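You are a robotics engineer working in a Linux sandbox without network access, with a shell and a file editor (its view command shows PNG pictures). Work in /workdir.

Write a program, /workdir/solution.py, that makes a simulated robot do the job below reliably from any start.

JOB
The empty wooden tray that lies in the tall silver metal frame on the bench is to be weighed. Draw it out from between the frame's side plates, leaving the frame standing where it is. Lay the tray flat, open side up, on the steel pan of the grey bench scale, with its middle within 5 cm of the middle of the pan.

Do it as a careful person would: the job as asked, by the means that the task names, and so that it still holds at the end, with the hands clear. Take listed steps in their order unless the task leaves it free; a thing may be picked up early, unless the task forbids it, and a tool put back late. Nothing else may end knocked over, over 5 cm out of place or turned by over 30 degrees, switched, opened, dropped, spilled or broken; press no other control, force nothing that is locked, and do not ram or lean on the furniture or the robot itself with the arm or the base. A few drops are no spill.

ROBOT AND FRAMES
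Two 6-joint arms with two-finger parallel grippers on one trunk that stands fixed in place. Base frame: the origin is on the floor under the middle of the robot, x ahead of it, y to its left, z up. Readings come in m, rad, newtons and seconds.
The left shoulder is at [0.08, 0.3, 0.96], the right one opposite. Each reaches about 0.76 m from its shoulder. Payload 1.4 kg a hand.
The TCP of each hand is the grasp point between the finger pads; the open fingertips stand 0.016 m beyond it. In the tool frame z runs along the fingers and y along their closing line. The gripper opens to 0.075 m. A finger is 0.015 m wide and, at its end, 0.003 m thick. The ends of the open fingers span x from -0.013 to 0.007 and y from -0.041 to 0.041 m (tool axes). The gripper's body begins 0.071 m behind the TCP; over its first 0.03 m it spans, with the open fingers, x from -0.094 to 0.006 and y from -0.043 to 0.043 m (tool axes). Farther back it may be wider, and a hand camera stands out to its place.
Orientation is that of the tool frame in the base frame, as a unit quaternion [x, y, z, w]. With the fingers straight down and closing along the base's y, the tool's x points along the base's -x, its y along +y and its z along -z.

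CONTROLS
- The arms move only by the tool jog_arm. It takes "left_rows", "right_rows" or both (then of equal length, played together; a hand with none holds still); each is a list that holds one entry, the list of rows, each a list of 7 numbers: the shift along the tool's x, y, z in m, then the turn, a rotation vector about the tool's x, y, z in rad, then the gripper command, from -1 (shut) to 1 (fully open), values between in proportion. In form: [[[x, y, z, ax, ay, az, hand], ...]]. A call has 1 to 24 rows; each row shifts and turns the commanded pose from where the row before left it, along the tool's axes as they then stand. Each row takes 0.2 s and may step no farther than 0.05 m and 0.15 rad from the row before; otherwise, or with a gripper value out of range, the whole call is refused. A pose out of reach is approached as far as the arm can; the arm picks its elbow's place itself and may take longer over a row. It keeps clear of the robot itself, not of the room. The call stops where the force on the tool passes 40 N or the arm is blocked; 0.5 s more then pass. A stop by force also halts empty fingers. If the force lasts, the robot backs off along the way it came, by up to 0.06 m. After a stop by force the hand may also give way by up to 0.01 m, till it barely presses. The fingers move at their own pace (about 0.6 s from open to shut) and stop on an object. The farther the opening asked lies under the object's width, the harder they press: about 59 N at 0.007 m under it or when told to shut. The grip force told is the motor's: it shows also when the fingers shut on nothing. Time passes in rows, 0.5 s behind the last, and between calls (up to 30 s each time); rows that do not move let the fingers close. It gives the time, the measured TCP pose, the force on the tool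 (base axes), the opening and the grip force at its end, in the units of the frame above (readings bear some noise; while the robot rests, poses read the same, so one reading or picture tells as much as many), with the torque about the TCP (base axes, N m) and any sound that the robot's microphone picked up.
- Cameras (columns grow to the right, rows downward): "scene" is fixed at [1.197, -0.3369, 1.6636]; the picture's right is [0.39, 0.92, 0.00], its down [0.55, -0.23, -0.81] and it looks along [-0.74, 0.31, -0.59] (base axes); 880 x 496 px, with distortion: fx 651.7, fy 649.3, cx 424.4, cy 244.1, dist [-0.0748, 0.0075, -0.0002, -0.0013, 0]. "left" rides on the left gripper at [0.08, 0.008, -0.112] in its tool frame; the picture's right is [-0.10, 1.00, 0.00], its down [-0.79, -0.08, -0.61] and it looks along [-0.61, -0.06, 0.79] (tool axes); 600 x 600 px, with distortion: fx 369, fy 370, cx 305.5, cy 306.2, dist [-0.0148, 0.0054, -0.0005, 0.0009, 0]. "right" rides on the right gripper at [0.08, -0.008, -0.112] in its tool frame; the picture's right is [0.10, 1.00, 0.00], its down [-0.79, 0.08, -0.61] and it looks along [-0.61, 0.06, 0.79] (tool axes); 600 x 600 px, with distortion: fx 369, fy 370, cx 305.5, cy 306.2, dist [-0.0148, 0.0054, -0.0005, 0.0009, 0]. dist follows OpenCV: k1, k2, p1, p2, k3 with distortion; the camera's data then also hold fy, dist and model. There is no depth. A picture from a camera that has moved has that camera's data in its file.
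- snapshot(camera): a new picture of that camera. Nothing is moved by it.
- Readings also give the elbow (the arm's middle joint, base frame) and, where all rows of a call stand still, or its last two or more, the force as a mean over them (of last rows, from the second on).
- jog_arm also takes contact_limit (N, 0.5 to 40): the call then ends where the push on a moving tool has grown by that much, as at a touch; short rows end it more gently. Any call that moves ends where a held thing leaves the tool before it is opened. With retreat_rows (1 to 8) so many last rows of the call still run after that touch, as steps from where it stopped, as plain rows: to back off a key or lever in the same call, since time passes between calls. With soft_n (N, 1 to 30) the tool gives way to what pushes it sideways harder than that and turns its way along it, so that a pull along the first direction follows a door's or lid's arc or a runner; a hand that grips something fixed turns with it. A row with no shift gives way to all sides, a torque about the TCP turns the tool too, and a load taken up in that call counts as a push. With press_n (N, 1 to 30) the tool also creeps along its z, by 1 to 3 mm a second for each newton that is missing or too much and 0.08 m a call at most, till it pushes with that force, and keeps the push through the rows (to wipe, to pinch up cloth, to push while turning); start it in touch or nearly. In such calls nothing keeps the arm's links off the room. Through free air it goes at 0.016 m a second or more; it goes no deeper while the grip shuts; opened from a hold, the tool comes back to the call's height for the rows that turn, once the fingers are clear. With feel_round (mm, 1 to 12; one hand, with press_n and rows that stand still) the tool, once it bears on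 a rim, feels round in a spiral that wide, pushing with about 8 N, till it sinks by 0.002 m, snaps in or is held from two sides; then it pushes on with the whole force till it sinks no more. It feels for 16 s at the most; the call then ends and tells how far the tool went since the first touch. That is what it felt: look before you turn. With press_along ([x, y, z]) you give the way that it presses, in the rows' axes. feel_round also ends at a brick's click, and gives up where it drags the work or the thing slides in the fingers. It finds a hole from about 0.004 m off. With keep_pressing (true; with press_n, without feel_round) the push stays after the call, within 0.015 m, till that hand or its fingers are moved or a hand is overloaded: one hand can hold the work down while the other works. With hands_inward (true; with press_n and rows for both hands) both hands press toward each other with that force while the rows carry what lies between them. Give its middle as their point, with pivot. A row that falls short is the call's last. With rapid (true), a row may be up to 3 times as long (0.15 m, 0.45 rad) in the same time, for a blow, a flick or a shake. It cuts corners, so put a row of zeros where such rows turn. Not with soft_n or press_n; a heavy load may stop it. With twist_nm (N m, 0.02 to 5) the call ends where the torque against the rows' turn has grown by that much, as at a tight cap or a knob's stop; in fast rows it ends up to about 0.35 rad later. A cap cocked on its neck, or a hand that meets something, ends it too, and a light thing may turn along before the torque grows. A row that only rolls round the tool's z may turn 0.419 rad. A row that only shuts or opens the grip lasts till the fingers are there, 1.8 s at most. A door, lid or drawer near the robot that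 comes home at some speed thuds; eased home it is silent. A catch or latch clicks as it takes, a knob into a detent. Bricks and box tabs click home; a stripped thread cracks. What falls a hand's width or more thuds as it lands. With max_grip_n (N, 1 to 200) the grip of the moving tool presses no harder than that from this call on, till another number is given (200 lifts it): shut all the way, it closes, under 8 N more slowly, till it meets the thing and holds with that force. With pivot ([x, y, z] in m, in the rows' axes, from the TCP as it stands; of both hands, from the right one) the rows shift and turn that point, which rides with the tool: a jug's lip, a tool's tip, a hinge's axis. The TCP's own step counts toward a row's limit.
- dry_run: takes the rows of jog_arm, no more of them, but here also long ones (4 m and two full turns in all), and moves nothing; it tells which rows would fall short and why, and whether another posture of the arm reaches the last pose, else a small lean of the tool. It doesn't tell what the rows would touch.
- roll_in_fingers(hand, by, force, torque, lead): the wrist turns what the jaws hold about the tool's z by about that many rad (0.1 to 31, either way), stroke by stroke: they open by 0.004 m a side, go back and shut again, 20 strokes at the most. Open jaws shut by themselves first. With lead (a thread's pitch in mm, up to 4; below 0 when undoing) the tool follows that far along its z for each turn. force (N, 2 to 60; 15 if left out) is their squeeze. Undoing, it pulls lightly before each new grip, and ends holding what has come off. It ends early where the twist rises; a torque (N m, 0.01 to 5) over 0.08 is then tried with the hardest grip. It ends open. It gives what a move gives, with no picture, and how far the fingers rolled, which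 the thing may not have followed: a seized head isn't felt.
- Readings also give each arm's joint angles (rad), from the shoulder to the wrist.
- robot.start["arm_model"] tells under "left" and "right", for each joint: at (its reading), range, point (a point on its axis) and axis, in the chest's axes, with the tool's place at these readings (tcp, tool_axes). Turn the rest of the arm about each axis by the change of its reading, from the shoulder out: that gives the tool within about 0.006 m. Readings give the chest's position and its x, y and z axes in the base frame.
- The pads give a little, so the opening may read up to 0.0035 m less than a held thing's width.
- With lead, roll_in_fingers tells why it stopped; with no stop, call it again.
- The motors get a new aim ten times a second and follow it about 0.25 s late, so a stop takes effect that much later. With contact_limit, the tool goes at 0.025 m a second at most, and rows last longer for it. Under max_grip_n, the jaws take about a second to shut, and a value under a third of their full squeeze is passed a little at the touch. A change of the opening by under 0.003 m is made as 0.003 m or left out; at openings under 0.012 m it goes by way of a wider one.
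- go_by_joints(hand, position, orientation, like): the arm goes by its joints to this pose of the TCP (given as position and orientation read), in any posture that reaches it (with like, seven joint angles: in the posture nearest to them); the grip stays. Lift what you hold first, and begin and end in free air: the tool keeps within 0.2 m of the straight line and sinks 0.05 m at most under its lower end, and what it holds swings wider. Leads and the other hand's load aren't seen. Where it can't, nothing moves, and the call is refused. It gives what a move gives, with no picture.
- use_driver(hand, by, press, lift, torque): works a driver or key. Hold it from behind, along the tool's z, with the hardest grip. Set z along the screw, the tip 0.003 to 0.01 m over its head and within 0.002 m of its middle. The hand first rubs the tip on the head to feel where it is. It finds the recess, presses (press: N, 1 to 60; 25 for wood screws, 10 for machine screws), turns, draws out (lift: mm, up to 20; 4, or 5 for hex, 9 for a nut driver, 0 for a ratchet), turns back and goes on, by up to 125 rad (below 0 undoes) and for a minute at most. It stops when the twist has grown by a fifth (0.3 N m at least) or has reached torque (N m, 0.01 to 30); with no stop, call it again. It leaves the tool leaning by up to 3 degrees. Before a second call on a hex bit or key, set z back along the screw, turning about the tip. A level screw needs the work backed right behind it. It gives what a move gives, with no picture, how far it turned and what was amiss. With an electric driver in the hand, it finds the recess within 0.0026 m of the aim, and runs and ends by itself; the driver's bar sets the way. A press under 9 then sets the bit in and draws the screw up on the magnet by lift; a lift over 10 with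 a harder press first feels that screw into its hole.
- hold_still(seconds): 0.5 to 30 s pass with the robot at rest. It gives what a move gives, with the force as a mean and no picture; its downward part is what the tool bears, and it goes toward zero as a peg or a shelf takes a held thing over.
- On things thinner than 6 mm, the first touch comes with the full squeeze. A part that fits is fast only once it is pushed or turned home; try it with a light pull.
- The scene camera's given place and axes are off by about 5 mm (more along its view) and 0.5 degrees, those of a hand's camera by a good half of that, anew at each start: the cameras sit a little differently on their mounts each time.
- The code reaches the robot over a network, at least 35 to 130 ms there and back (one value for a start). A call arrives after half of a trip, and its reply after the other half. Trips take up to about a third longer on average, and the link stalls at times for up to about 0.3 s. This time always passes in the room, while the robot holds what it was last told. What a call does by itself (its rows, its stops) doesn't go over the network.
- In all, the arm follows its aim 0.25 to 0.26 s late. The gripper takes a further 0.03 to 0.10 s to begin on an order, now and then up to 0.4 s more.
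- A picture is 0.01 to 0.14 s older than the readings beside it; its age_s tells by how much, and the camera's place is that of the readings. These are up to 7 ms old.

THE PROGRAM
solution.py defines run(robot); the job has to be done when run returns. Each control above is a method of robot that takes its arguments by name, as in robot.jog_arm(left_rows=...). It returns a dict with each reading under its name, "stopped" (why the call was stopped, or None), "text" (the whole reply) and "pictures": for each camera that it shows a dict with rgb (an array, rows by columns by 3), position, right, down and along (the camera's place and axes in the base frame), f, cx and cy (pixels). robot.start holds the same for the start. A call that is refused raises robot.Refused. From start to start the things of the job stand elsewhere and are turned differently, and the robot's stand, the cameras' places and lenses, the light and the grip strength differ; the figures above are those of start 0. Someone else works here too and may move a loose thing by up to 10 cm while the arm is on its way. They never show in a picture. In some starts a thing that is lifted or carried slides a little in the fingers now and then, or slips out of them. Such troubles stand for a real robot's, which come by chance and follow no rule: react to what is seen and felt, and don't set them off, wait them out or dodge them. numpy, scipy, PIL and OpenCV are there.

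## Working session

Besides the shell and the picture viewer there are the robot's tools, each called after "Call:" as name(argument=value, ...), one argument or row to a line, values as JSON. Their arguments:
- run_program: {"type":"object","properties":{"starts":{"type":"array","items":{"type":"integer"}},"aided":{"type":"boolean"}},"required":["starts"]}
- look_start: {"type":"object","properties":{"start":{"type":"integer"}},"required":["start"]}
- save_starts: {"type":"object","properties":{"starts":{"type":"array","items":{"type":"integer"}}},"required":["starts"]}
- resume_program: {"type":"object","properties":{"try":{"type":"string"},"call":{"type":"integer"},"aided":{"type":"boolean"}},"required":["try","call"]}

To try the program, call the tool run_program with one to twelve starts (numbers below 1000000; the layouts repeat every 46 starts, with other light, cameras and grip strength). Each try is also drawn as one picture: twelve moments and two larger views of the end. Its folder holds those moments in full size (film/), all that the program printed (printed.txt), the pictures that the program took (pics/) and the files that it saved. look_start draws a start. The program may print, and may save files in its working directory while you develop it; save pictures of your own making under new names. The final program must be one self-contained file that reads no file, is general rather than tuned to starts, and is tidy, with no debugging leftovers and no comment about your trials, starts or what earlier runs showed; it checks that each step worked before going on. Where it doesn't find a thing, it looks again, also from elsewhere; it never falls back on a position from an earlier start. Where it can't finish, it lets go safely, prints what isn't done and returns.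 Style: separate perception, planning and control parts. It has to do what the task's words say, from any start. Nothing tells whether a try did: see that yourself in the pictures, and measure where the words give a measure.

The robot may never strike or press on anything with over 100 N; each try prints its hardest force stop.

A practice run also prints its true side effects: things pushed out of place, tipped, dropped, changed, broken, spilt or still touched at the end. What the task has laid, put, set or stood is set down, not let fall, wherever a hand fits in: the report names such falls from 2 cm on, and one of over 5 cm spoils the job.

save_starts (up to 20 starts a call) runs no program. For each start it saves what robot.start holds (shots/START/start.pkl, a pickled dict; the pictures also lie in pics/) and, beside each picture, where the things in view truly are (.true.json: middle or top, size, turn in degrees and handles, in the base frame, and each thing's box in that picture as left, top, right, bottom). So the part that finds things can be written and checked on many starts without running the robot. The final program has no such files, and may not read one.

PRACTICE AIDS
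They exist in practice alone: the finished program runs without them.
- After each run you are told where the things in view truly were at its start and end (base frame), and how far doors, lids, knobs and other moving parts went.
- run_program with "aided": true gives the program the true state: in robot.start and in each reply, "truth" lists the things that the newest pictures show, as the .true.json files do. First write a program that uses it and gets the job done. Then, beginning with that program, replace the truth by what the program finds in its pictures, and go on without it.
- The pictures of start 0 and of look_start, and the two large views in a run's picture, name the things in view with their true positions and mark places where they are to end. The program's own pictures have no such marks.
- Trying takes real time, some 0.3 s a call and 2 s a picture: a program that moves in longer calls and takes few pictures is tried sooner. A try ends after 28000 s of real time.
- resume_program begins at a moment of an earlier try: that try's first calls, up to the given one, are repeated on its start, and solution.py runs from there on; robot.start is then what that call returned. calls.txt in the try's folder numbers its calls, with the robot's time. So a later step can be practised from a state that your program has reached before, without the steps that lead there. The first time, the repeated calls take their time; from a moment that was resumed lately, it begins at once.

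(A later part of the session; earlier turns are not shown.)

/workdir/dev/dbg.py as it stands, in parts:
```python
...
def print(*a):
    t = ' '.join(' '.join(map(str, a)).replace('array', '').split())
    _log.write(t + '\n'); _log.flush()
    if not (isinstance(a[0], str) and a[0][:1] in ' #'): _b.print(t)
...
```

View /workdir/dev/a.jpg

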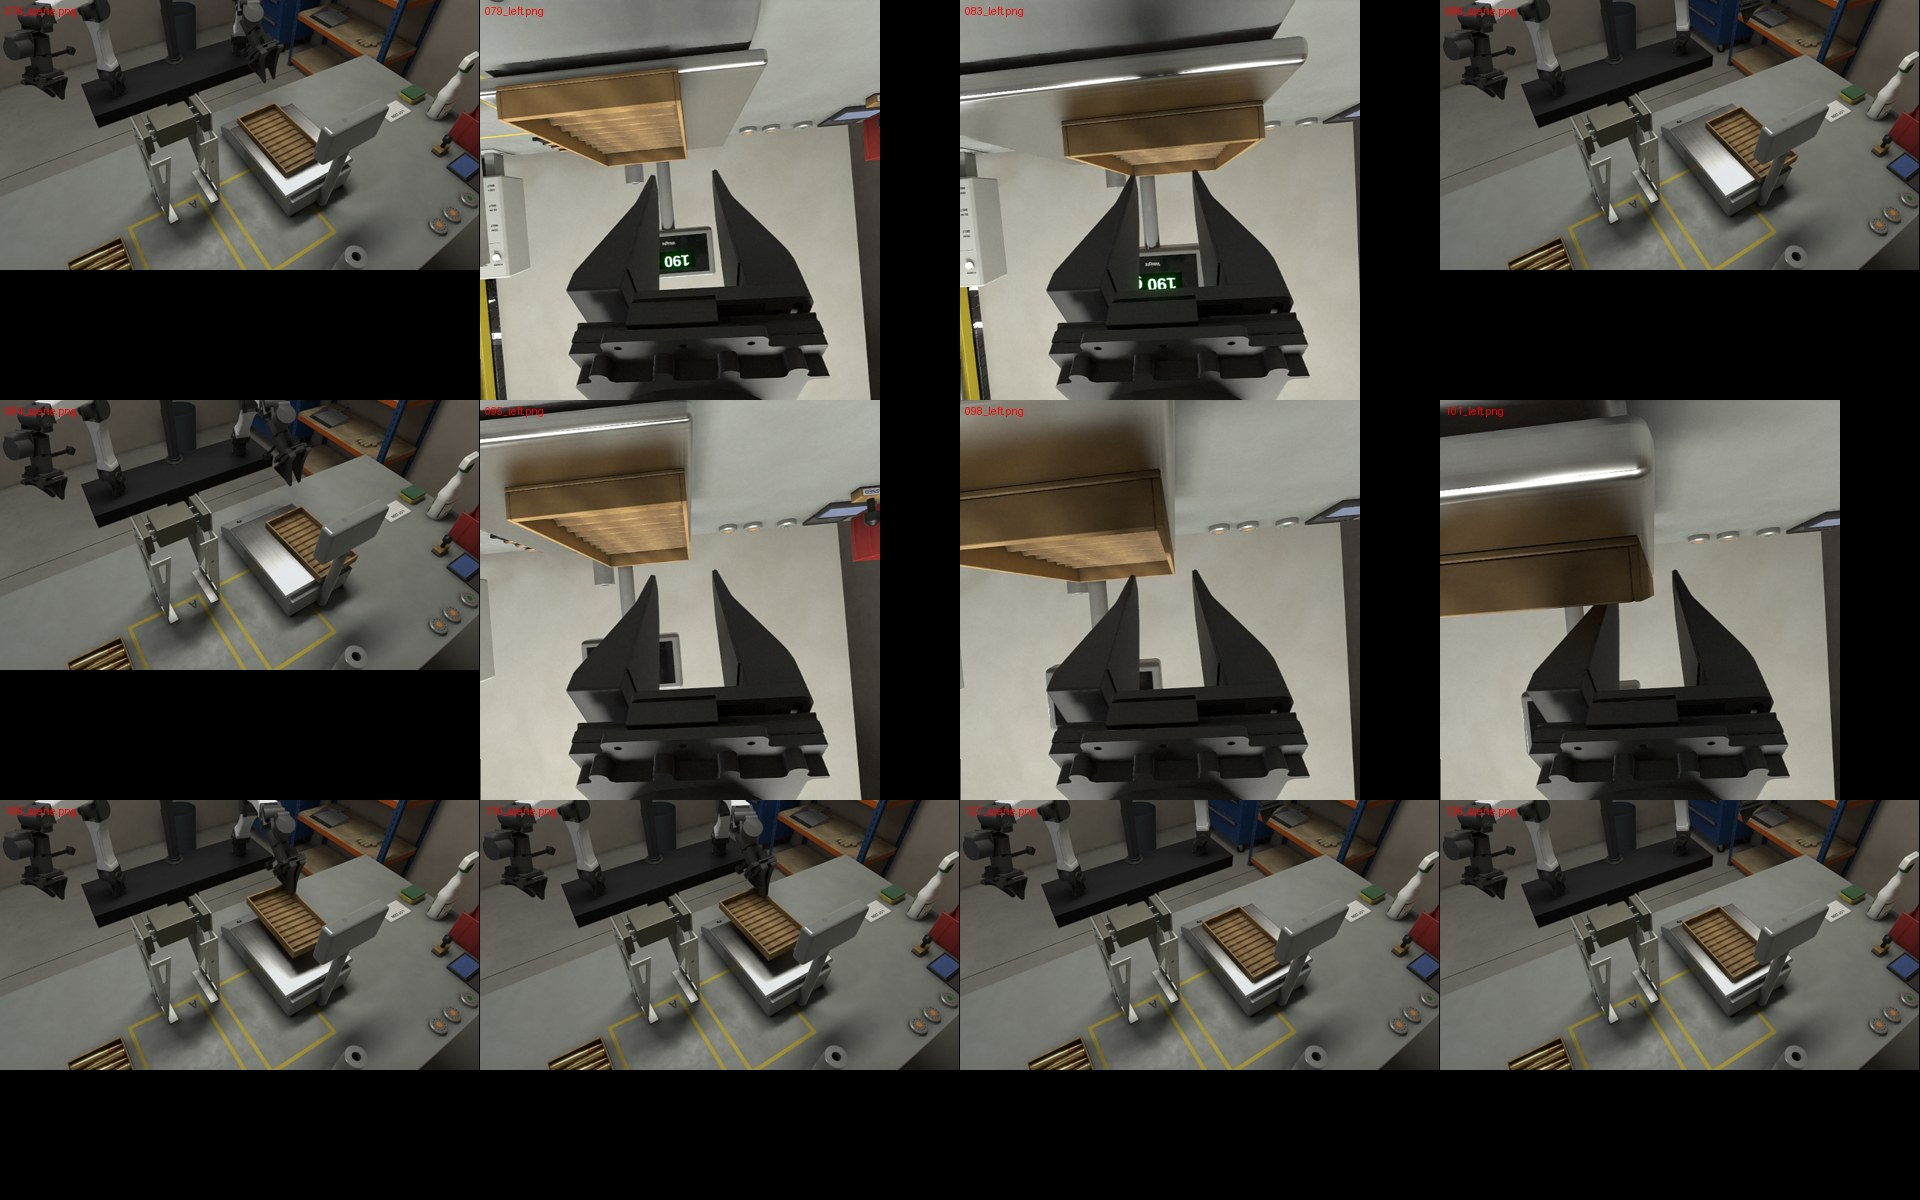

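Call:
run_program(
  starts=[1380,1382,1387,1393,1396,1399,1401,1405,1408,1413,1418,1421],
)

```text
start 1380: the program ran to its end; ended at 299 s after 124 calls; force stops 0; side effects: none; picture: runs/065_start1380/film.png
truly, at the start (base frame, m): empty wooden tray middle [0.507, 0.07, 0.897], turned -90.0 degrees; bench scale pan top [0.567, 0.4, 0.985], turned -90.0 degrees; bench scale tare button middle [0.373, 0.34, 0.944], slid to -0.0 (shut 0.0, open 0.002); bench scale middle [0.547, 0.4, 1.06], turned -90.0 degrees; metal frame middle [0.507, 0.07, 1.045], turned -90.0 degrees; brass cartridge middle [0.569, -0.41, 0.893], turned 3.0 degrees; brass cartridge middle [0.591, -0.41, 0.893], turned 3.0 degrees; brass cartridge middle [0.612, -0.41, 0.893], turned 3.0 degrees; brass cartridge middle [0.634, -0.41, 0.893], turned 3.0 degrees; brass cartridge middle [0.569, -0.21, 0.893], turned 3.0 degrees; brass cartridge middle [0.655, -0.41, 0.893], turned 3.0 degrees
truly, at the end (base frame, m): empty wooden tray middle [0.562, 0.396, 0.998], turned -89.0 degrees; bench scale pan top [0.567, 0.4, 0.985], turned -90.0 degrees; bench scale middle [0.547, 0.4, 1.06], turned -90.0 degrees; brass cartridge middle [0.569, -0.41, 0.893], turned 3.0 degrees; brass cartridge middle [0.591, -0.41, 0.893], turned 3.0 degrees; brass cartridge middle [0.612, -0.41, 0.893], turned 3.0 degrees
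truly, parts that move: bench scale tare button slides from 0 (shut) to 2 (open) mm: -0 at the start, -0 to -0 on the way, -0 at the end; right bench drawer slides from 0 (shut) to 360 (open) mm: 0 at the start, 0 to 0 on the way, 0 at the end
Done: the tray lies on the pan.

start 1382: the program ran to its end; ended at 228 s after 99 calls; force stops 0; side effects: none; picture: runs/065_start1382/film.png
truly, at the start (base frame, m): empty wooden tray middle [0.518, -0.03, 0.897], turned -90.0 degrees; bench scale pan top [0.574, 0.3, 0.98], turned -90.0 degrees; bench scale tare button middle [0.382, 0.24, 0.932], slid to -0.0 (shut 0.0, open 0.002); brass cartridge middle [0.58, -0.31, 0.893], turned 3.0 degrees; bench scale middle [0.551, 0.3, 1.054], turned -90.0 degrees; right bench drawer middle [0.549, -0.2, 0.752], slid to 0.0 (shut 0.0, open 0.36); brass cartridge middle [0.602, -0.31, 0.893], turned 3.0 degrees; brass cartridge middle [0.623, -0.31, 0.893], turned 3.0 degrees; brass cartridge middle [0.645, -0.31, 0.893], turned 3.0 degrees; brass cartridge middle [0.602, -0.51, 0.893], turned 3.0 degrees; brass cartridge middle [0.58, -0.51, 0.893], turned 3.0 degrees; brass cartridge middle [0.666, -0.31, 0.893], turned 3.0 degrees; part-filled wooden tray middle [0.688, -0.31, 0.893], turned -90.0 degrees; brass cartridge middle [0.645, -0.51, 0.893], turned 3.0 degrees; brass cartridge middle [0.623, -0.51, 0.893], turned 3.0 degrees; brass cartridge middle [0.71, -0.31, 0.893], turned 3.0 degrees
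truly, at the end (base frame, m): empty wooden tray middle [0.576, 0.31, 0.993], turned -91.0 degrees; bench scale pan top [0.574, 0.3, 0.98], turned -90.0 degrees; bench scale tare button middle [0.382, 0.24, 0.932], slid to -0.0 (shut 0.0, open 0.002); brass cartridge middle [0.58, -0.51, 0.893], turned 3.0 degrees; brass cartridge middle [0.602, -0.51, 0.893], turned 3.0 degrees; brass cartridge middle [0.623, -0.51, 0.893], turned 3.0 degrees; brass cartridge middle [0.58, -0.31, 0.893], turned 3.0 degrees; bench scale middle [0.551, 0.3, 1.054], turned -90.0 degrees; brass cartridge middle [0.645, -0.51, 0.893], turned 3.0 degrees
truly, parts that move: bench scale tare button slides from 0 (shut) to 2 (open) mm: -0 at the start, -0 to -0 on the way, -0 at the end; right bench drawer slides from 0 (shut) to 360 (open) mm: 0 at the start, 0 to 0 on the way, 0 at the end; left bench drawer slides from 0 (shut) to 360 (open) mm: 0 at the start, 0 to 0 on the way, 0 at the end
Done: the tray lies on the pan.

start 1387: the program ran to its end; ended at 217 s after 85 calls; force stops 0; side effects: none; picture: runs/065_start1387/film.png
truly, at the start (base frame, m): empty wooden tray middle [0.614, -0.13, 0.897], turned -90.0 degrees; bench scale pan top [0.674, 0.2, 0.985], turned -90.0 degrees; bench scale tare button middle [0.48, 0.14, 0.944], slid to -0.0 (shut 0.0, open 0.002); right bench drawer middle [0.449, -0.3, 0.752], slid to 0.0 (shut 0.0, open 0.36); bench scale middle [0.654, 0.2, 1.06], turned -90.0 degrees; left bench drawer middle [0.449, 0.6, 0.752], slid to 0.0 (shut 0.0, open 0.36)
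truly, at the end (base frame, m): empty wooden tray middle [0.678, 0.18, 0.998], turned -90.0 degrees; bench scale pan top [0.674, 0.2, 0.985], turned -90.0 degrees; right bench drawer middle [0.449, -0.3, 0.752], slid to 0.0 (shut 0.0, open 0.36)
truly, parts that move: bench scale tare button slides from 0 (shut) to 2 (open) mm: -0 at the start, -0 to -0 on the way, -0 at the end; right bench drawer slides from 0 (shut) to 360 (open) mm: 0 at the start, 0 to 0 on the way, 0 at the end; left bench drawer slides from 0 (shut) to 360 (open) mm: 0 at the start, 0 to 0 on the way, 0 at the end
Done: the tray lies on the pan.

start 1393: the program ran to its end; ended at 225 s after 98 calls; force stops 0; side effects: none; picture: runs/065_start1393/film.png
truly, at the start (base frame, m): empty wooden tray middle [0.518, 0.02, 0.897], turned -90.0 degrees; bench scale pan top [0.578, 0.35, 0.985], turned -90.0 degrees; bench scale tare button middle [0.384, 0.29, 0.944], slid to -0.0 (shut 0.0, open 0.002); right bench drawer middle [0.499, -0.15, 0.752], slid to 0.0 (shut 0.0, open 0.36); brass cartridge middle [0.602, -0.26, 0.893], turned 3.0 degrees; brass cartridge middle [0.623, -0.26, 0.893], turned 3.0 degrees; brass cartridge middle [0.58, -0.46, 0.893], turned 3.0 degrees; brass cartridge middle [0.602, -0.46, 0.893], turned 3.0 degrees; brass cartridge middle [0.645, -0.26, 0.893], turned 3.0 degrees; brass cartridge middle [0.666, -0.26, 0.893], turned 3.0 degrees; brass cartridge middle [0.623, -0.46, 0.893], turned 3.0 degrees; brass cartridge middle [0.645, -0.46, 0.893], turned 3.0 degrees; bench scale middle [0.558, 0.35, 1.06], turned -90.0 degrees; part-filled wooden tray middle [0.688, -0.26, 0.893], turned -90.0 degrees; brass cartridge middle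 [0.666, -0.46, 0.893], turned 3.0 degrees; brass cartridge middle [0.71, -0.26, 0.893], turned 3.0 degrees
truly, at the end (base frame, m): empty wooden tray middle [0.598, 0.355, 0.998], turned -89.0 degrees; bench scale pan top [0.578, 0.35, 0.985], turned -90.0 degrees; bench scale tare button middle [0.384, 0.29, 0.944], slid to -0.0 (shut 0.0, open 0.002); brass cartridge middle [0.58, -0.46, 0.893], turned 3.0 degrees; bench scale middle [0.558, 0.35, 1.06], turned -90.0 degrees; brass cartridge middle [0.602, -0.46, 0.893], turned 3.0 degrees; brass cartridge middle [0.623, -0.46, 0.893], turned 3.0 degrees
truly, parts that move: bench scale tare button slides from 0 (shut) to 2 (open) mm: -0 at the start, -0 to -0 on the way, -0 at the end; right bench drawer slides from 0 (shut) to 360 (open) mm: 0 at the start, 0 to 0 on the way, 0 at the end; left bench drawer slides from 0 (shut) to 360 (open) mm: 0 at the start, 0 to 0 on the way, 0 at the end
Done: the tray lies on the pan.

start 1396: the program ran to its end; ended at 223 s after 101 calls; force stops 0; side effects: none; picture: runs/065_start1396/film.png
truly, at the start (base frame, m): empty wooden tray middle [0.63, -0.034, 0.897], turned -90.0 degrees; bench scale pan top [0.69, 0.296, 0.985], turned -90.0 degrees; bench scale tare button middle [0.496, 0.236, 0.944], slid to -0.0 (shut 0.0, open 0.002); right bench drawer middle [0.499, -0.15, 0.752], slid to 0.0 (shut 0.0, open 0.36); brass cartridge middle [0.692, -0.314, 0.893], turned 3.0 degrees; bench scale middle [0.67, 0.296, 1.06], turned -90.0 degrees; brass cartridge middle [0.714, -0.314, 0.893], turned 3.0 degrees; brass cartridge middle [0.735, -0.314, 0.893], turned 3.0 degrees; brass cartridge middle [0.692, -0.514, 0.893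], turned 3.0 degrees; brass cartridge middle [0.757, -0.314, 0.893], turned 3.0 degrees; brass cartridge middle [0.714, -0.514, 0.893], turned 3.0 degrees
truly, at the end (base frame, m): empty wooden tray middle [0.7, 0.297, 0.998], turned -89.0 degrees; bench scale pan top [0.69, 0.296, 0.985], turned -90.0 degrees; bench scale tare button middle [0.496, 0.236, 0.944], slid to -0.0 (shut 0.0, open 0.002)
truly, parts that move: bench scale tare button slides from 0 (shut) to 2 (open) mm: -0 at the start, -0 to -0 on the way, -0 at the end; right bench drawer slides from 0 (shut) to 360 (open) mm: 0 at the start, 0 to 0 on the way, 0 at the end
Done: the tray lies on the pan.

start 1399: the program ran to its end; ended at 218 s after 87 calls; force stops 0; side effects: none; picture: runs/065_start1399/film.png
truly, at the start (base frame, m): empty wooden tray middle [0.494, 0.12, 0.897], turned -90.0 degrees; bench scale pan top [0.554, 0.45, 0.985], turned -90.0 degrees; bench scale tare button middle [0.36, 0.39, 0.944], slid to -0.0 (shut 0.0, open 0.002); brass cartridge middle [0.556, -0.36, 0.893], turned 3.0 degrees; brass cartridge middle [0.578, -0.36, 0.893], turned 3.0 degrees; brass cartridge middle [0.556, -0.16, 0.893], turned 3.0 degrees; brass cartridge middle [0.599, -0.36, 0.893], turned 3.0 degrees; brass cartridge middle [0.578, -0.16, 0.893], turned 3.0 degrees; brass cartridge middle [0.621, -0.36, 0.893], turned 3.0 degrees; brass cartridge middle [0.599, -0.16, 0.893], turned 3.0 degrees; bench scale middle [0.534, 0.45, 1.06], turned -90.0 degrees; brass cartridge middle [0.642, -0.36, 0.893], turned 3.0 degrees; right bench drawer middle [0.499, -0.05, 0.752], slid to 0.0 (shut 0.0, open 0.36); brass cartridge middle [0.621, -0.16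, 0.893], turned 3.0 degrees; brass cartridge middle [0.642, -0.16, 0.893], turned 3.0 degrees; brass cartridge middle [0.664, -0.36, 0.893], turned 3.0 degrees
truly, at the end (base frame, m): empty wooden tray middle [0.55, 0.452, 0.998], turned -91.0 degrees; bench scale pan top [0.554, 0.45, 0.985], turned -90.0 degrees; bench scale tare button middle [0.36, 0.39, 0.944], slid to -0.0 (shut 0.0, open 0.002); bench scale middle [0.534, 0.45, 1.06], turned -90.0 degrees; brass cartridge middle [0.556, -0.36, 0.893], turned 3.0 degrees; brass cartridge middle [0.578, -0.36, 0.893], turned 3.0 degrees; brass cartridge middle [0.599, -0.36, 0.893], turned 3.0 degrees; brass cartridge middle [0.621, -0.36, 0.893], turned 3.0 degrees
truly, parts that move: bench scale tare button slides from 0 (shut) to 2 (open) mm: -0 at the start, -0 to -0 on the way, -0 at the end; right bench drawer slides from 0 (shut) to 360 (open) mm: 0 at the start, 0 to 0 on the way, 0 at the end; left bench drawer slides from 0 (shut) to 360 (open) mm: 0 at the start, 0 to 0 on the way, 0 at the end
Done: the tray lies on the pan.

start 1401: the program ran to its end; ended at 228 s after 92 calls; force stops 0; side effects: none; picture: runs/065_start1401/film.png
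truly, at the start (base frame, m): empty wooden tray middle [0.497, 0.02, 0.897], turned -90.0 degrees; bench scale pan top [0.557, 0.35, 0.985], turned -90.0 degrees; bench scale tare button middle [0.363, 0.29, 0.944], slid to -0.0 (shut 0.0, open 0.002); brass cartridge middle [0.559, -0.26, 0.893], turned 3.0 degrees; right bench drawer middle [0.499, -0.15, 0.752], slid to 0.0 (shut 0.0, open 0.36); brass cartridge middle [0.581, -0.26, 0.893], turned 3.0 degrees; brass cartridge middle [0.602, -0.26, 0.893], turned 3.0 degrees; brass cartridge middle [0.581, -0.46, 0.893], turned 3.0 degrees; brass cartridge middle [0.624, -0.26, 0.893], turned 3.0 degrees; brass cartridge middle [0.645, -0.26, 0.893], turned 3.0 degrees; bench scale middle [0.537, 0.35, 1.06], turned -90.0 degrees; brass cartridge middle [0.602, -0.46, 0.893], turned 3.0 degrees; brass cartridge middle [0.624, -0.46, 0.893], turned 3.0 degrees; part-filled wooden tray middle [0.667, -0.26, 0.893], turned -90.0 degrees; full wooden tray middle [0.667, -0.46, 0.893], turned -90.0 degrees; metal frame middle [0.497, 0.02, 1.045], turned -90.0 degrees
truly, at the end (base frame, m): empty wooden tray middle [0.561, 0.351, 0.998], turned -91.0 degrees; bench scale pan top [0.557, 0.35, 0.985], turned -90.0 degrees; bench scale tare button middle [0.363, 0.29, 0.944], slid to -0.0 (shut 0.0, open 0.002); brass cartridge middle [0.559, -0.46, 0.893], turned 3.0 degrees; bench scale middle [0.537, 0.35, 1.06], turned -90.0 degrees; brass cartridge middle [0.581, -0.46, 0.893], turned 3.0 degrees; brass cartridge middle [0.602, -0.46, 0.893], turned 3.0 degrees; brass cartridge middle [0.624, -0.46, 0.893], turned 3.0 degrees; brass cartridge middle [0.559, -0.26, 0.893], turned 3.0 degrees; brass cartridge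 middle [0.645, -0.46, 0.893], turned 3.0 degrees
truly, parts that move: bench scale tare button slides from 0 (shut) to 2 (open) mm: -0 at the start, -0 to -0 on the way, -0 at the end; right bench drawer slides from 0 (shut) to 360 (open) mm: 0 at the start, 0 to 0 on the way, 0 at the end; left bench drawer slides from 0 (shut) to 360 (open) mm: 0 at the start, 0 to 0 on the way, 0 at the end
Done: the tray lies on the pan.

start 1405: the program ran to its end; ended at 212 s after 90 calls; force stops 0; side effects: none; picture: runs/065_start1405/film.png
truly, at the start (base frame, m): empty wooden tray middle [0.508, 0.07, 0.897], turned -90.0 degrees; bench scale pan top [0.564, 0.4, 0.979], turned -90.0 degrees; bench scale tare button middle [0.372, 0.34, 0.931], slid to -0.0 (shut 0.0, open 0.002); brass cartridge middle [0.57, -0.41, 0.893], turned 3.0 degrees; brass cartridge middle [0.592, -0.41, 0.893], turned 3.0 degrees; brass cartridge middle [0.592, -0.21, 0.893], turned 3.0 degrees; brass cartridge middle [0.613, -0.21, 0.893], turned 3.0 degrees; brass cartridge middle [0.613, -0.41, 0.893], turned 3.0 degrees; right bench drawer middle [0.549, -0.1, 0.752], slid to 0.0 (shut 0.0, open 0.36); brass cartridge middle [0.635, -0.41, 0.893], turned 3.0 degrees; bench scale middle [0.541, 0.4, 1.054], turned -90.0 degrees; brass cartridge middle [0.635, -0.21, 0.893], turned 3.0 degrees; brass cartridge middle [0.656, -0.21, 0.893], turned 3.0 degrees; brass cartridge middle [0.656, -0.41, 0.893], turned 3.0 degrees; part-filled wooden tray middle [0.678, -0.21, 0.893], turned -90.0 degrees; brass cartridge middle [0.678, -0.41, 0.893], turned 3.0 degrees
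truly, at the end (base frame, m): empty wooden tray middle [0.574, 0.4, 0.993], turned -92.0 degrees; bench scale pan top [0.564, 0.4, 0.979], turned -90.0 degrees; bench scale tare button middle [0.372, 0.34, 0.931], slid to -0.0 (shut 0.0, open 0.002); bench scale middle [0.541, 0.4, 1.054], turned -90.0 degrees; brass cartridge middle [0.57, -0.41, 0.893], turned 3.0 degrees; brass cartridge middle [0.592, -0.41, 0.893], turned 3.0 degrees; brass cartridge middle [0.613, -0.41, 0.893], turned 3.0 degrees; brass cartridge middle [0.635, -0.41, 0.893], turned 3.0 degrees; brass cartridge middle [0.656, -0.41, 0.893], turned 3.0 degrees
truly, parts that move: bench scale tare button slides from 0 (shut) to 2 (open) mm: -0 at the start, -0 to -0 on the way, -0 at the end; right bench drawer slides from 0 (shut) to 360 (open) mm: 0 at the start, 0 to 0 on the way, 0 at the end; left bench drawer slides from 0 (shut) to 360 (open) mm: 0 at the start, 0 to 0 on the way, 0 at the end
Done: the tray lies on the pan.

start 1408: the program ran to its end; ended at 403 s after 165 calls; force stops 0; side effects: none; picture: runs/065_start1408/film.png
truly, at the start (base frame, m): empty wooden tray middle [0.624, -0.13, 0.897], turned -90.0 degrees; bench scale pan top [0.684, 0.2, 0.985], turned -90.0 degrees; right bench drawer middle [0.449, -0.3, 0.752], slid to 0.0 (shut 0.0, open 0.36); bench scale middle [0.664, 0.2, 1.06], turned -90.0 degrees; left bench drawer middle [0.449, 0.6, 0.752], slid to 0.0 (shut 0.0, open 0.36)
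truly, at the end (base frame, m): empty wooden tray middle [0.689, 0.196, 0.998], turned -91.0 degrees; bench scale pan top [0.684, 0.2, 0.985], turned -90.0 degrees; right bench drawer middle [0.449, -0.3, 0.752], slid to 0.0 (shut 0.0, open 0.36)
truly, parts that move: right bench drawer slides from 0 (shut) to 360 (open) mm: 0 at the start, 0 to 0 on the way, 0 at the end; left bench drawer slides from 0 (shut) to 360 (open) mm: 0 at the start, 0 to 0 on the way, 0 at the end
Setback: the hand's camera does not show the tray where it was expected.
Done: the tray lies on the pan.

start 1413: the program ran to its end; ended at 219 s after 90 calls; force stops 0; side effects: none; picture: runs/065_start1413/film.png
truly, at the start (base frame, m): empty wooden tray middle [0.511, 0.07, 0.897], turned -90.0 degrees; bench scale pan top [0.567, 0.4, 0.979], turned -90.0 degrees; brass cartridge middle [0.573, -0.21, 0.893], turned 3.0 degrees; brass cartridge middle [0.573, -0.41, 0.893], turned 3.0 degrees; brass cartridge middle [0.595, -0.41, 0.893], turned 3.0 degrees; brass cartridge middle [0.595, -0.21, 0.893], turned 3.0 degrees; brass cartridge middle [0.616, -0.21, 0.893], turned 3.0 degrees; brass cartridge middle [0.616, -0.41, 0.893], turned 3.0 degrees; right bench drawer middle [0.549, -0.1, 0.752], slid to 0.0 (shut 0.0, open 0.36); bench scale middle [0.544, 0.4, 1.054], turned -90.0 degrees; brass cartridge middle [0.638, -0.41, 0.893], turned 3.0 degrees; brass cartridge middle [0.638, -0.21, 0.893], turned 3.0 degrees; brass cartridge middle [0.659, -0.21, 0.893], turned 3.0 degrees; brass cartridge middle [0.659, -0.41, 0.893], turned 3.0 degrees; part-filled wooden tray middle [0.681, -0.21, 0.893], turned -90.0 degrees; brass cartridge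 middle [0.681, -0.41, 0.893], turned 3.0 degrees
truly, at the end (base frame, m): empty wooden tray middle [0.575, 0.404, 0.993], turned -91.0 degrees; bench scale pan top [0.567, 0.4, 0.979], turned -90.0 degrees; bench scale tare button middle [0.375, 0.34, 0.931], slid to -0.0 (shut 0.0, open 0.002); bench scale middle [0.544, 0.4, 1.054], turned -90.0 degrees; brass cartridge middle [0.573, -0.41, 0.893], turned 3.0 degrees; brass cartridge middle [0.595, -0.41, 0.893], turned 3.0 degrees; brass cartridge middle [0.616, -0.41, 0.893], turned 3.0 degrees; brass cartridge middle [0.638, -0.41, 0.893], turned 3.0 degrees
truly, parts that move: right bench drawer slides from 0 (shut) to 360 (open) mm: 0 at the start, 0 to 0 on the way, 0 at the end; bench scale tare button slides from 0 (shut) to 2 (open) mm: -0 at the start, -0 to -0 on the way, -0 at the end; left bench drawer slides from 0 (shut) to 360 (open) mm: 0 at the start, 0 to 0 on the way, 0 at the end
Done: the tray lies on the pan.

start 1418: the program ran to its end; ended at 219 s after 90 calls; force stops 0; side effects: none; picture: runs/065_start1418/film.png
truly, at the start (base frame, m): empty wooden tray middle [0.619, -0.18, 0.897], turned -90.0 degrees; bench scale pan top [0.679, 0.15, 0.985], turned -90.0 degrees; right bench drawer middle [0.599, -0.35, 0.752], slid to 0.0 (shut 0.0, open 0.36); bench scale tare button middle [0.485, 0.09, 0.944], slid to -0.0 (shut 0.0, open 0.002); brass cartridge middle [0.681, -0.46, 0.893], turned 3.0 degrees; brass cartridge middle [0.703, -0.46, 0.893], turned 3.0 degrees; metal frame middle [0.619, -0.18, 1.045], turned -90.0 degrees; brass cartridge middle [0.724, -0.46, 0.893], turned 3.0 degrees; brass cartridge middle [0.746, -0.46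, 0.893], turned 3.0 degrees; bench scale middle [0.659, 0.15, 1.06], turned -90.0 degrees; brass cartridge middle [0.767, -0.46, 0.893], turned 3.0 degrees; left bench drawer middle [0.599, 0.55, 0.752], slid to 0.0 (shut 0.0, open 0.36); part-filled wooden tray middle [0.789, -0.46, 0.893], turned -90.0 degrees; brass cartridge middle [0.811, -0.46, 0.893], turned 3.0 degrees
truly, at the end (base frame, m): empty wooden tray middle [0.679, 0.143, 0.998], turned -71.0 degrees; bench scale pan top [0.679, 0.15, 0.985], turned -90.0 degrees
truly, parts that move: right bench drawer slides from 0 (shut) to 360 (open) mm: 0 at the start, 0 to 0 on the way, 0 at the end; bench scale tare button slides from 0 (shut) to 2 (open) mm: -0 at the start, -0 to -0 on the way, -0 at the end; left bench drawer slides from 0 (shut) to 360 (open) mm: 0 at the start, 0 to 0 on the way, 0 at the end
Done: the tray lies on the pan.

start 1421: the program ran to its end; ended at 213 s after 85 calls; force stops 0; side effects: none; picture: runs/065_start1421/film.png
truly, at the start (base frame, m): empty wooden tray middle [0.542, -0.03, 0.897], turned -90.0 degrees; bench scale pan top [0.602, 0.3, 0.985], turned -90.0 degrees; bench scale tare button middle [0.408, 0.24, 0.944], slid to -0.0 (shut 0.0, open 0.002); bench scale middle [0.582, 0.3, 1.06], turned -90.0 degrees; brass cartridge middle [0.604, -0.51, 0.893], turned 3.0 degrees; brass cartridge middle [0.604, -0.31, 0.893], turned 3.0 degrees; brass cartridge middle [0.626, -0.51, 0.893], turned 3.0 degrees; metal frame middle [0.542, -0.03, 1.045], turned -90.0 degrees; right bench drawer middle [0.449, -0.2, 0.752], slid to 0.0 (shut 0.0, open 0.36); brass cartridge middle [0.626, -0.31, 0.893], turned 3.0 degrees
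truly, at the end (base frame, m): empty wooden tray middle [0.61, 0.288, 0.998], turned -90.0 degrees; bench scale pan top [0.602, 0.3, 0.985], turned -90.0 degrees; bench scale tare button middle [0.408, 0.24, 0.944], slid to -0.0 (shut 0.0, open 0.002); brass cartridge middle [0.604, -0.51, 0.893], turned 3.0 degrees; brass cartridge middle [0.626, -0.51, 0.893], turned 3.0 degrees; bench scale middle [0.582, 0.3, 1.06], turned -90.0 degrees; brass cartridge middle [0.647, -0.51, 0.893], turned 3.0 degrees; brass cartridge middle [0.604, -0.31, 0.893], turned 3.0 degrees
truly, parts that move: bench scale tare button slides from 0 (shut) to 2 (open) mm: -0 at the start, -0 to -0 on the way, -0 at the end; right bench drawer slides from 0 (shut) to 360 (open) mm: 0 at the start, 0 to 0 on the way, 0 at the end; left bench drawer slides from 0 (shut) to 360 (open) mm: 0 at the start, 0 to 0 on the way, 0 at the end
Done: the tray lies on the pan.
```

```bash
cd /workdir && python3 - <<'E'
import numpy as np, glob
from PIL import Image, ImageDraw
d={1380:((0.562,0.396,0.998),(0.567,0.4,0.985)),1382:((0.576,0.31,0.993),(0.574,0.3,0.98)),1387:((0.678,0.18,0.998),(0.674,0.2,0.985)),
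1393:((0.598,0.355,0.998),(0.578,0.35,0.985)),1396:((0.7,0.297,0.998),(0.69,0.296,0.985)),1399:((0.55,0.452,0.998),(0.554,0.45,0.985)),
1401:((0.561,0.351,0.998),(0.557,0.35,0.985)),1405:((0.574,0.4,0.993),(0.564,0.4,0.979)),1408:((0.689,0.196,0.998),(0.684,0.2,0.985)),
1413:((0.575,0.404,0.993),(0.567,0.4,0.979)),1418:((0.679,0.143,0.998),(0.679,0.15,0.985)),1421:((0.61,0.288,0.998),(0.602,0.3,0.985))}
ims=[]
for k,(t,p) in d.items():
    t,p=np.array(t),np.array(p); print(k, round(100*np.linalg.norm((t-p)[:2]),1),'cm; dz',round(1000*(t-p)[2]))
    im=Image.open(sorted(glob.glob(f'runs/065_start{k}/film/*'))[-1]).convert('RGB'); im=im.resize((640,int(640*im.height/im.width))); ImageDraw.Draw(im).text((5,5),str(k),fill=(255,0,0)); ims.append(im)
w,h=ims[0].size
S=Image.new('RGB',(3*w,4*h))
for i,im in enumerate(ims): S.paste(im,((i%3)*w,(i//3)*h))
S.save('dev/ends065.jpg',quality=88)
E
cmp solution.py runs/065_start1380/solution.py && cmp solution.py runs/064_start1381/solution.py && echo same; grep -n -i "debug\|open(\|truth\|\.pkl\|\.json" solution.py
```

```text
1380 0.6 cm; dz 13
1382 1.0 cm; dz 13
1387 2.0 cm; dz 13
1393 2.1 cm; dz 13
1396 1.0 cm; dz 13
1399 0.4 cm; dz 13
1401 0.4 cm; dz 13
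1405 1.0 cm; dz 14
1408 0.6 cm; dz 13
1413 0.9 cm; dz 14
1418 0.7 cm; dz 13
1421 1.4 cm; dz 13
same
```

View /workdir/dev/ends065.jpg

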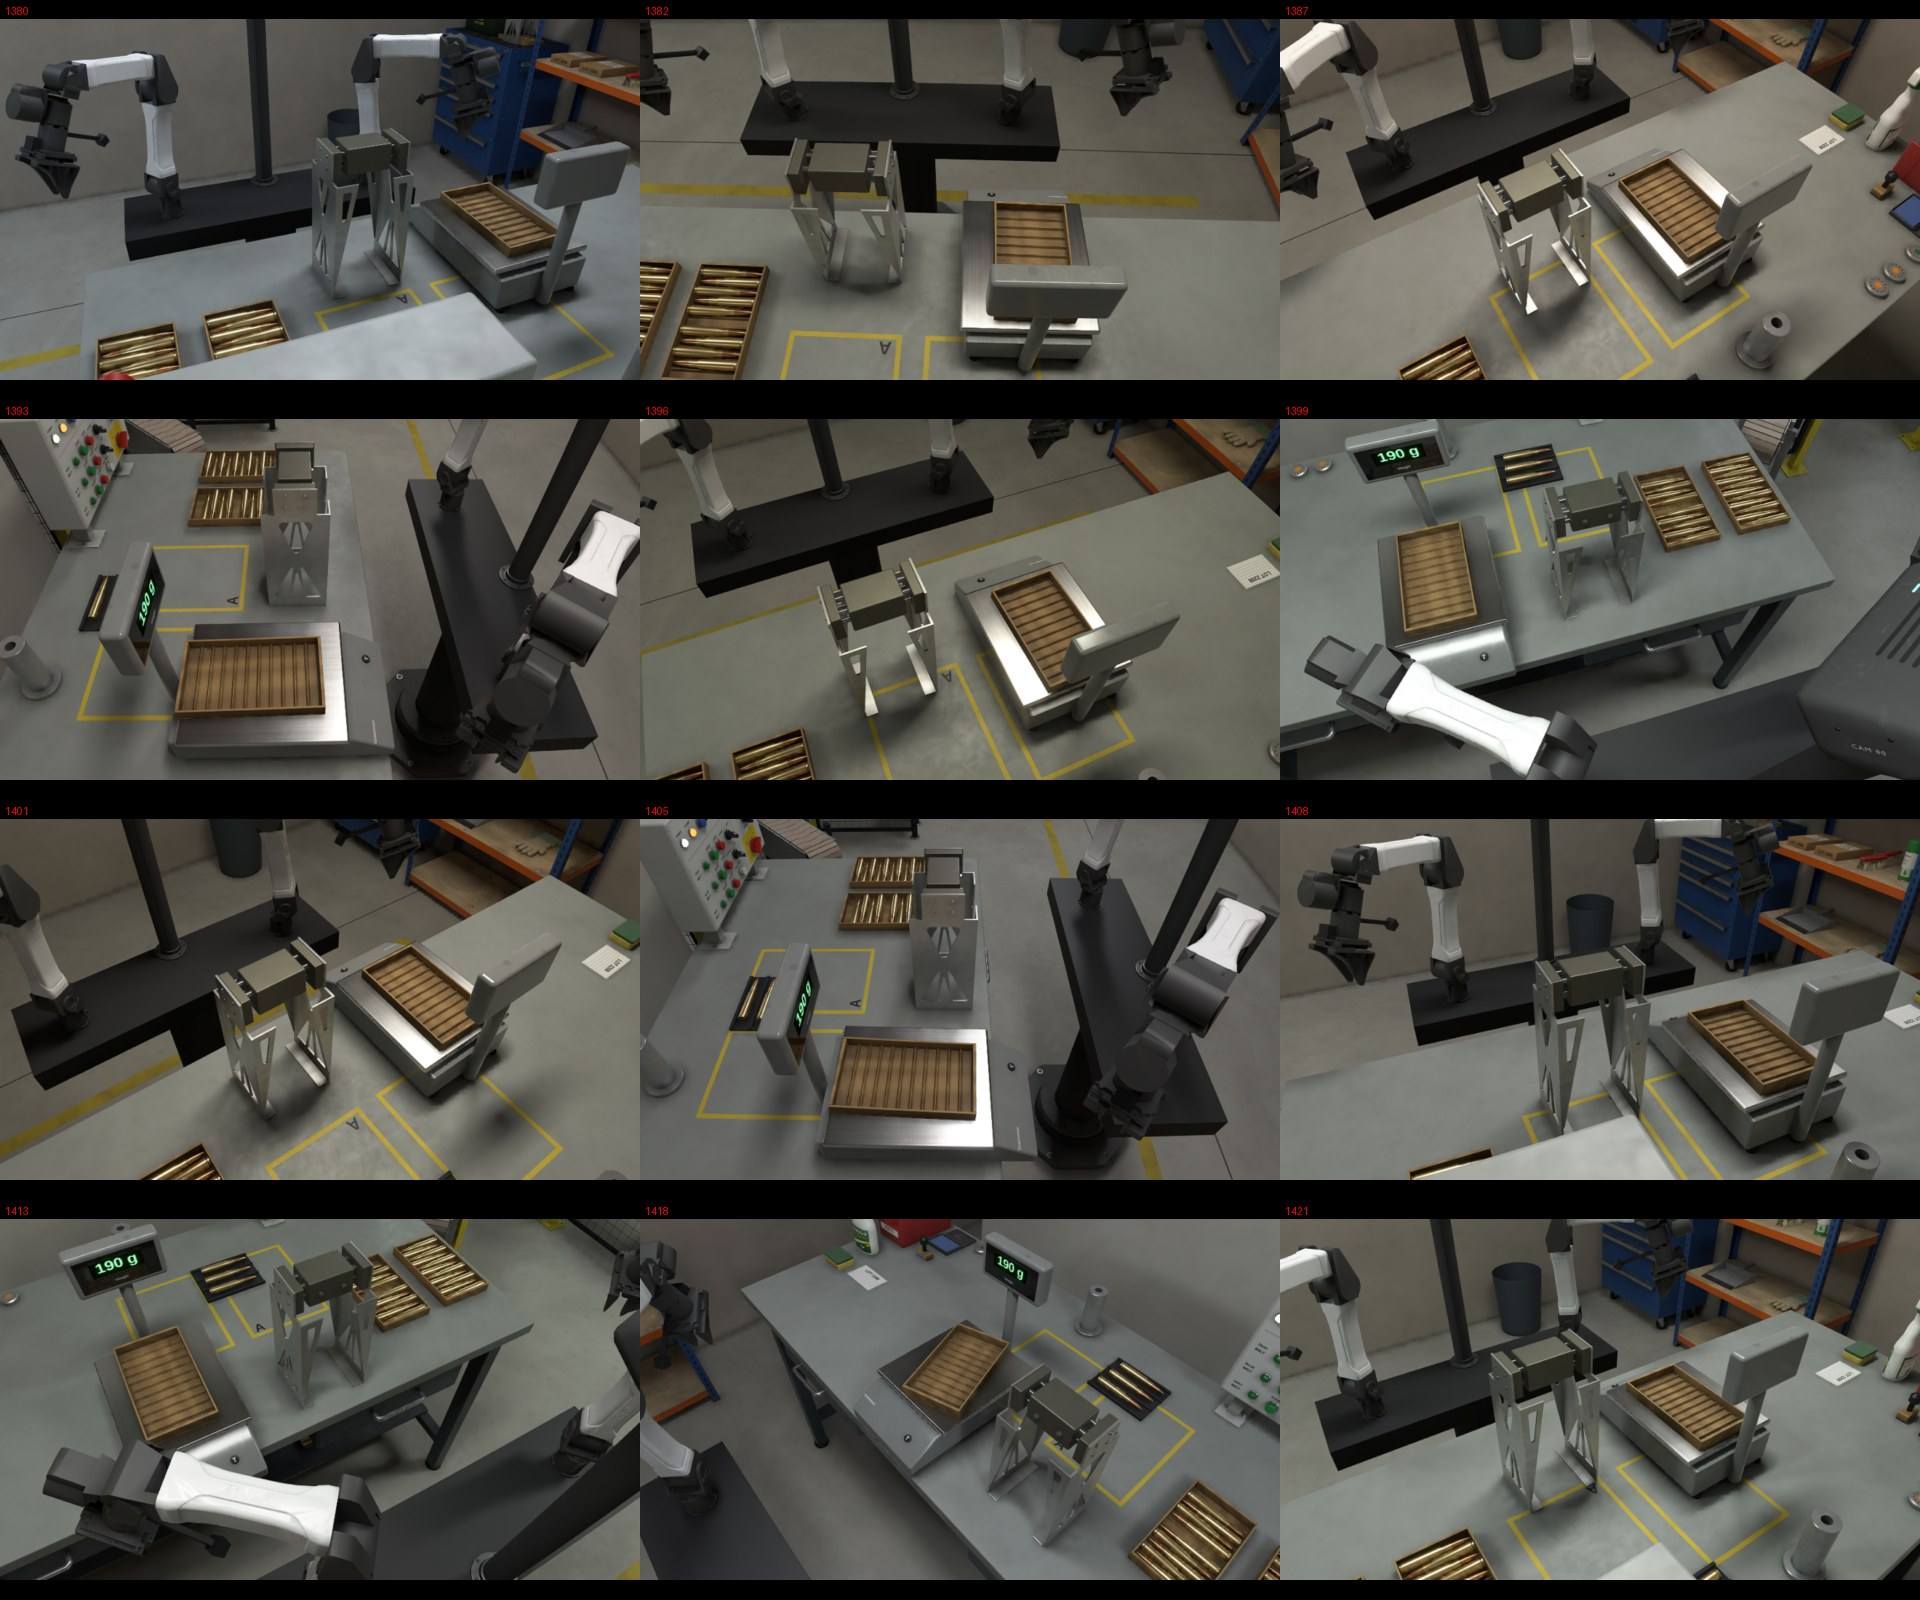

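View /workdir/runs/065_start1408/film.png

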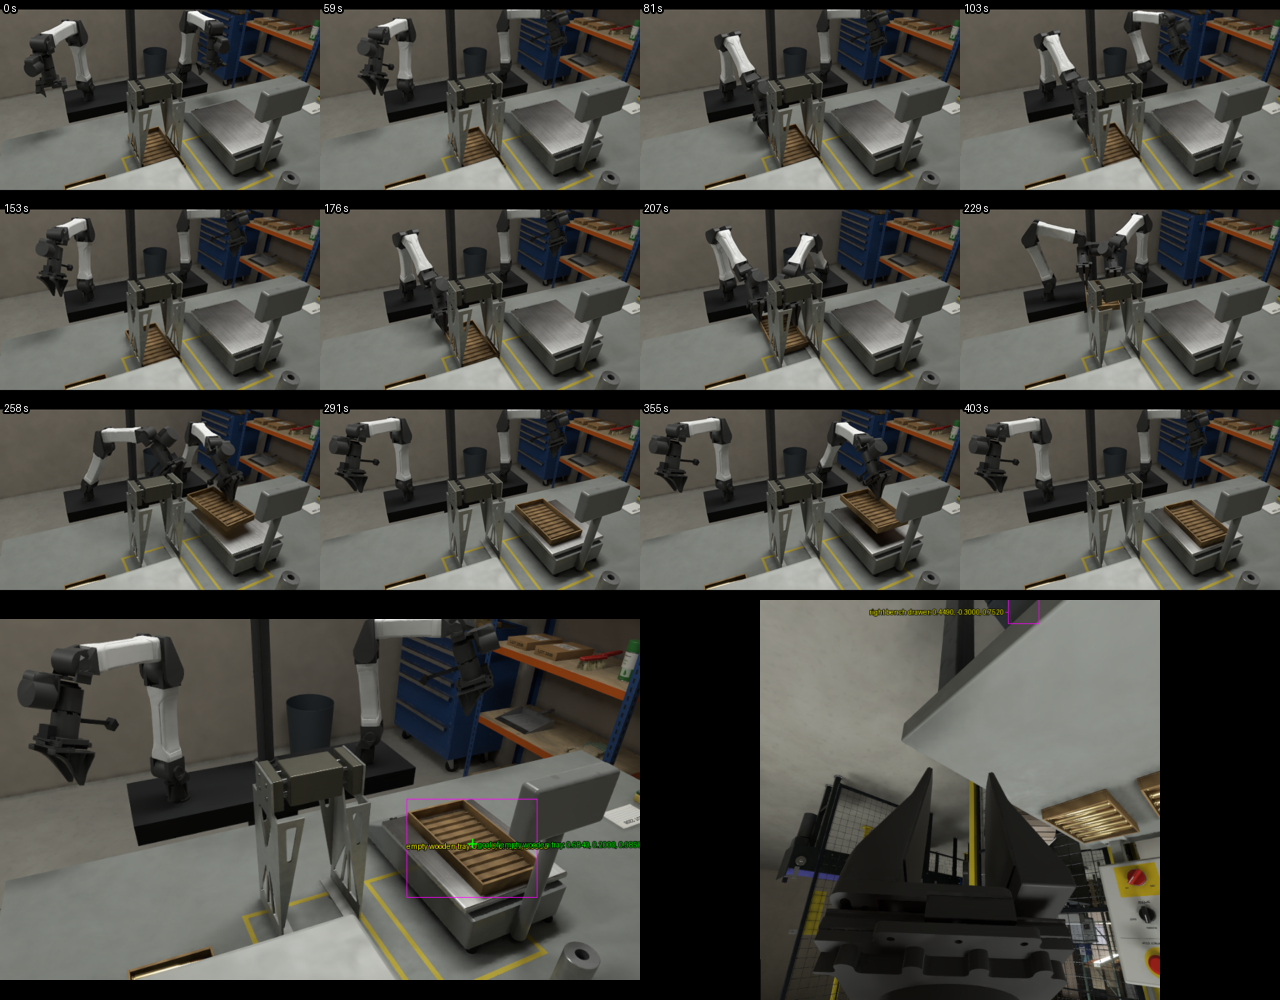

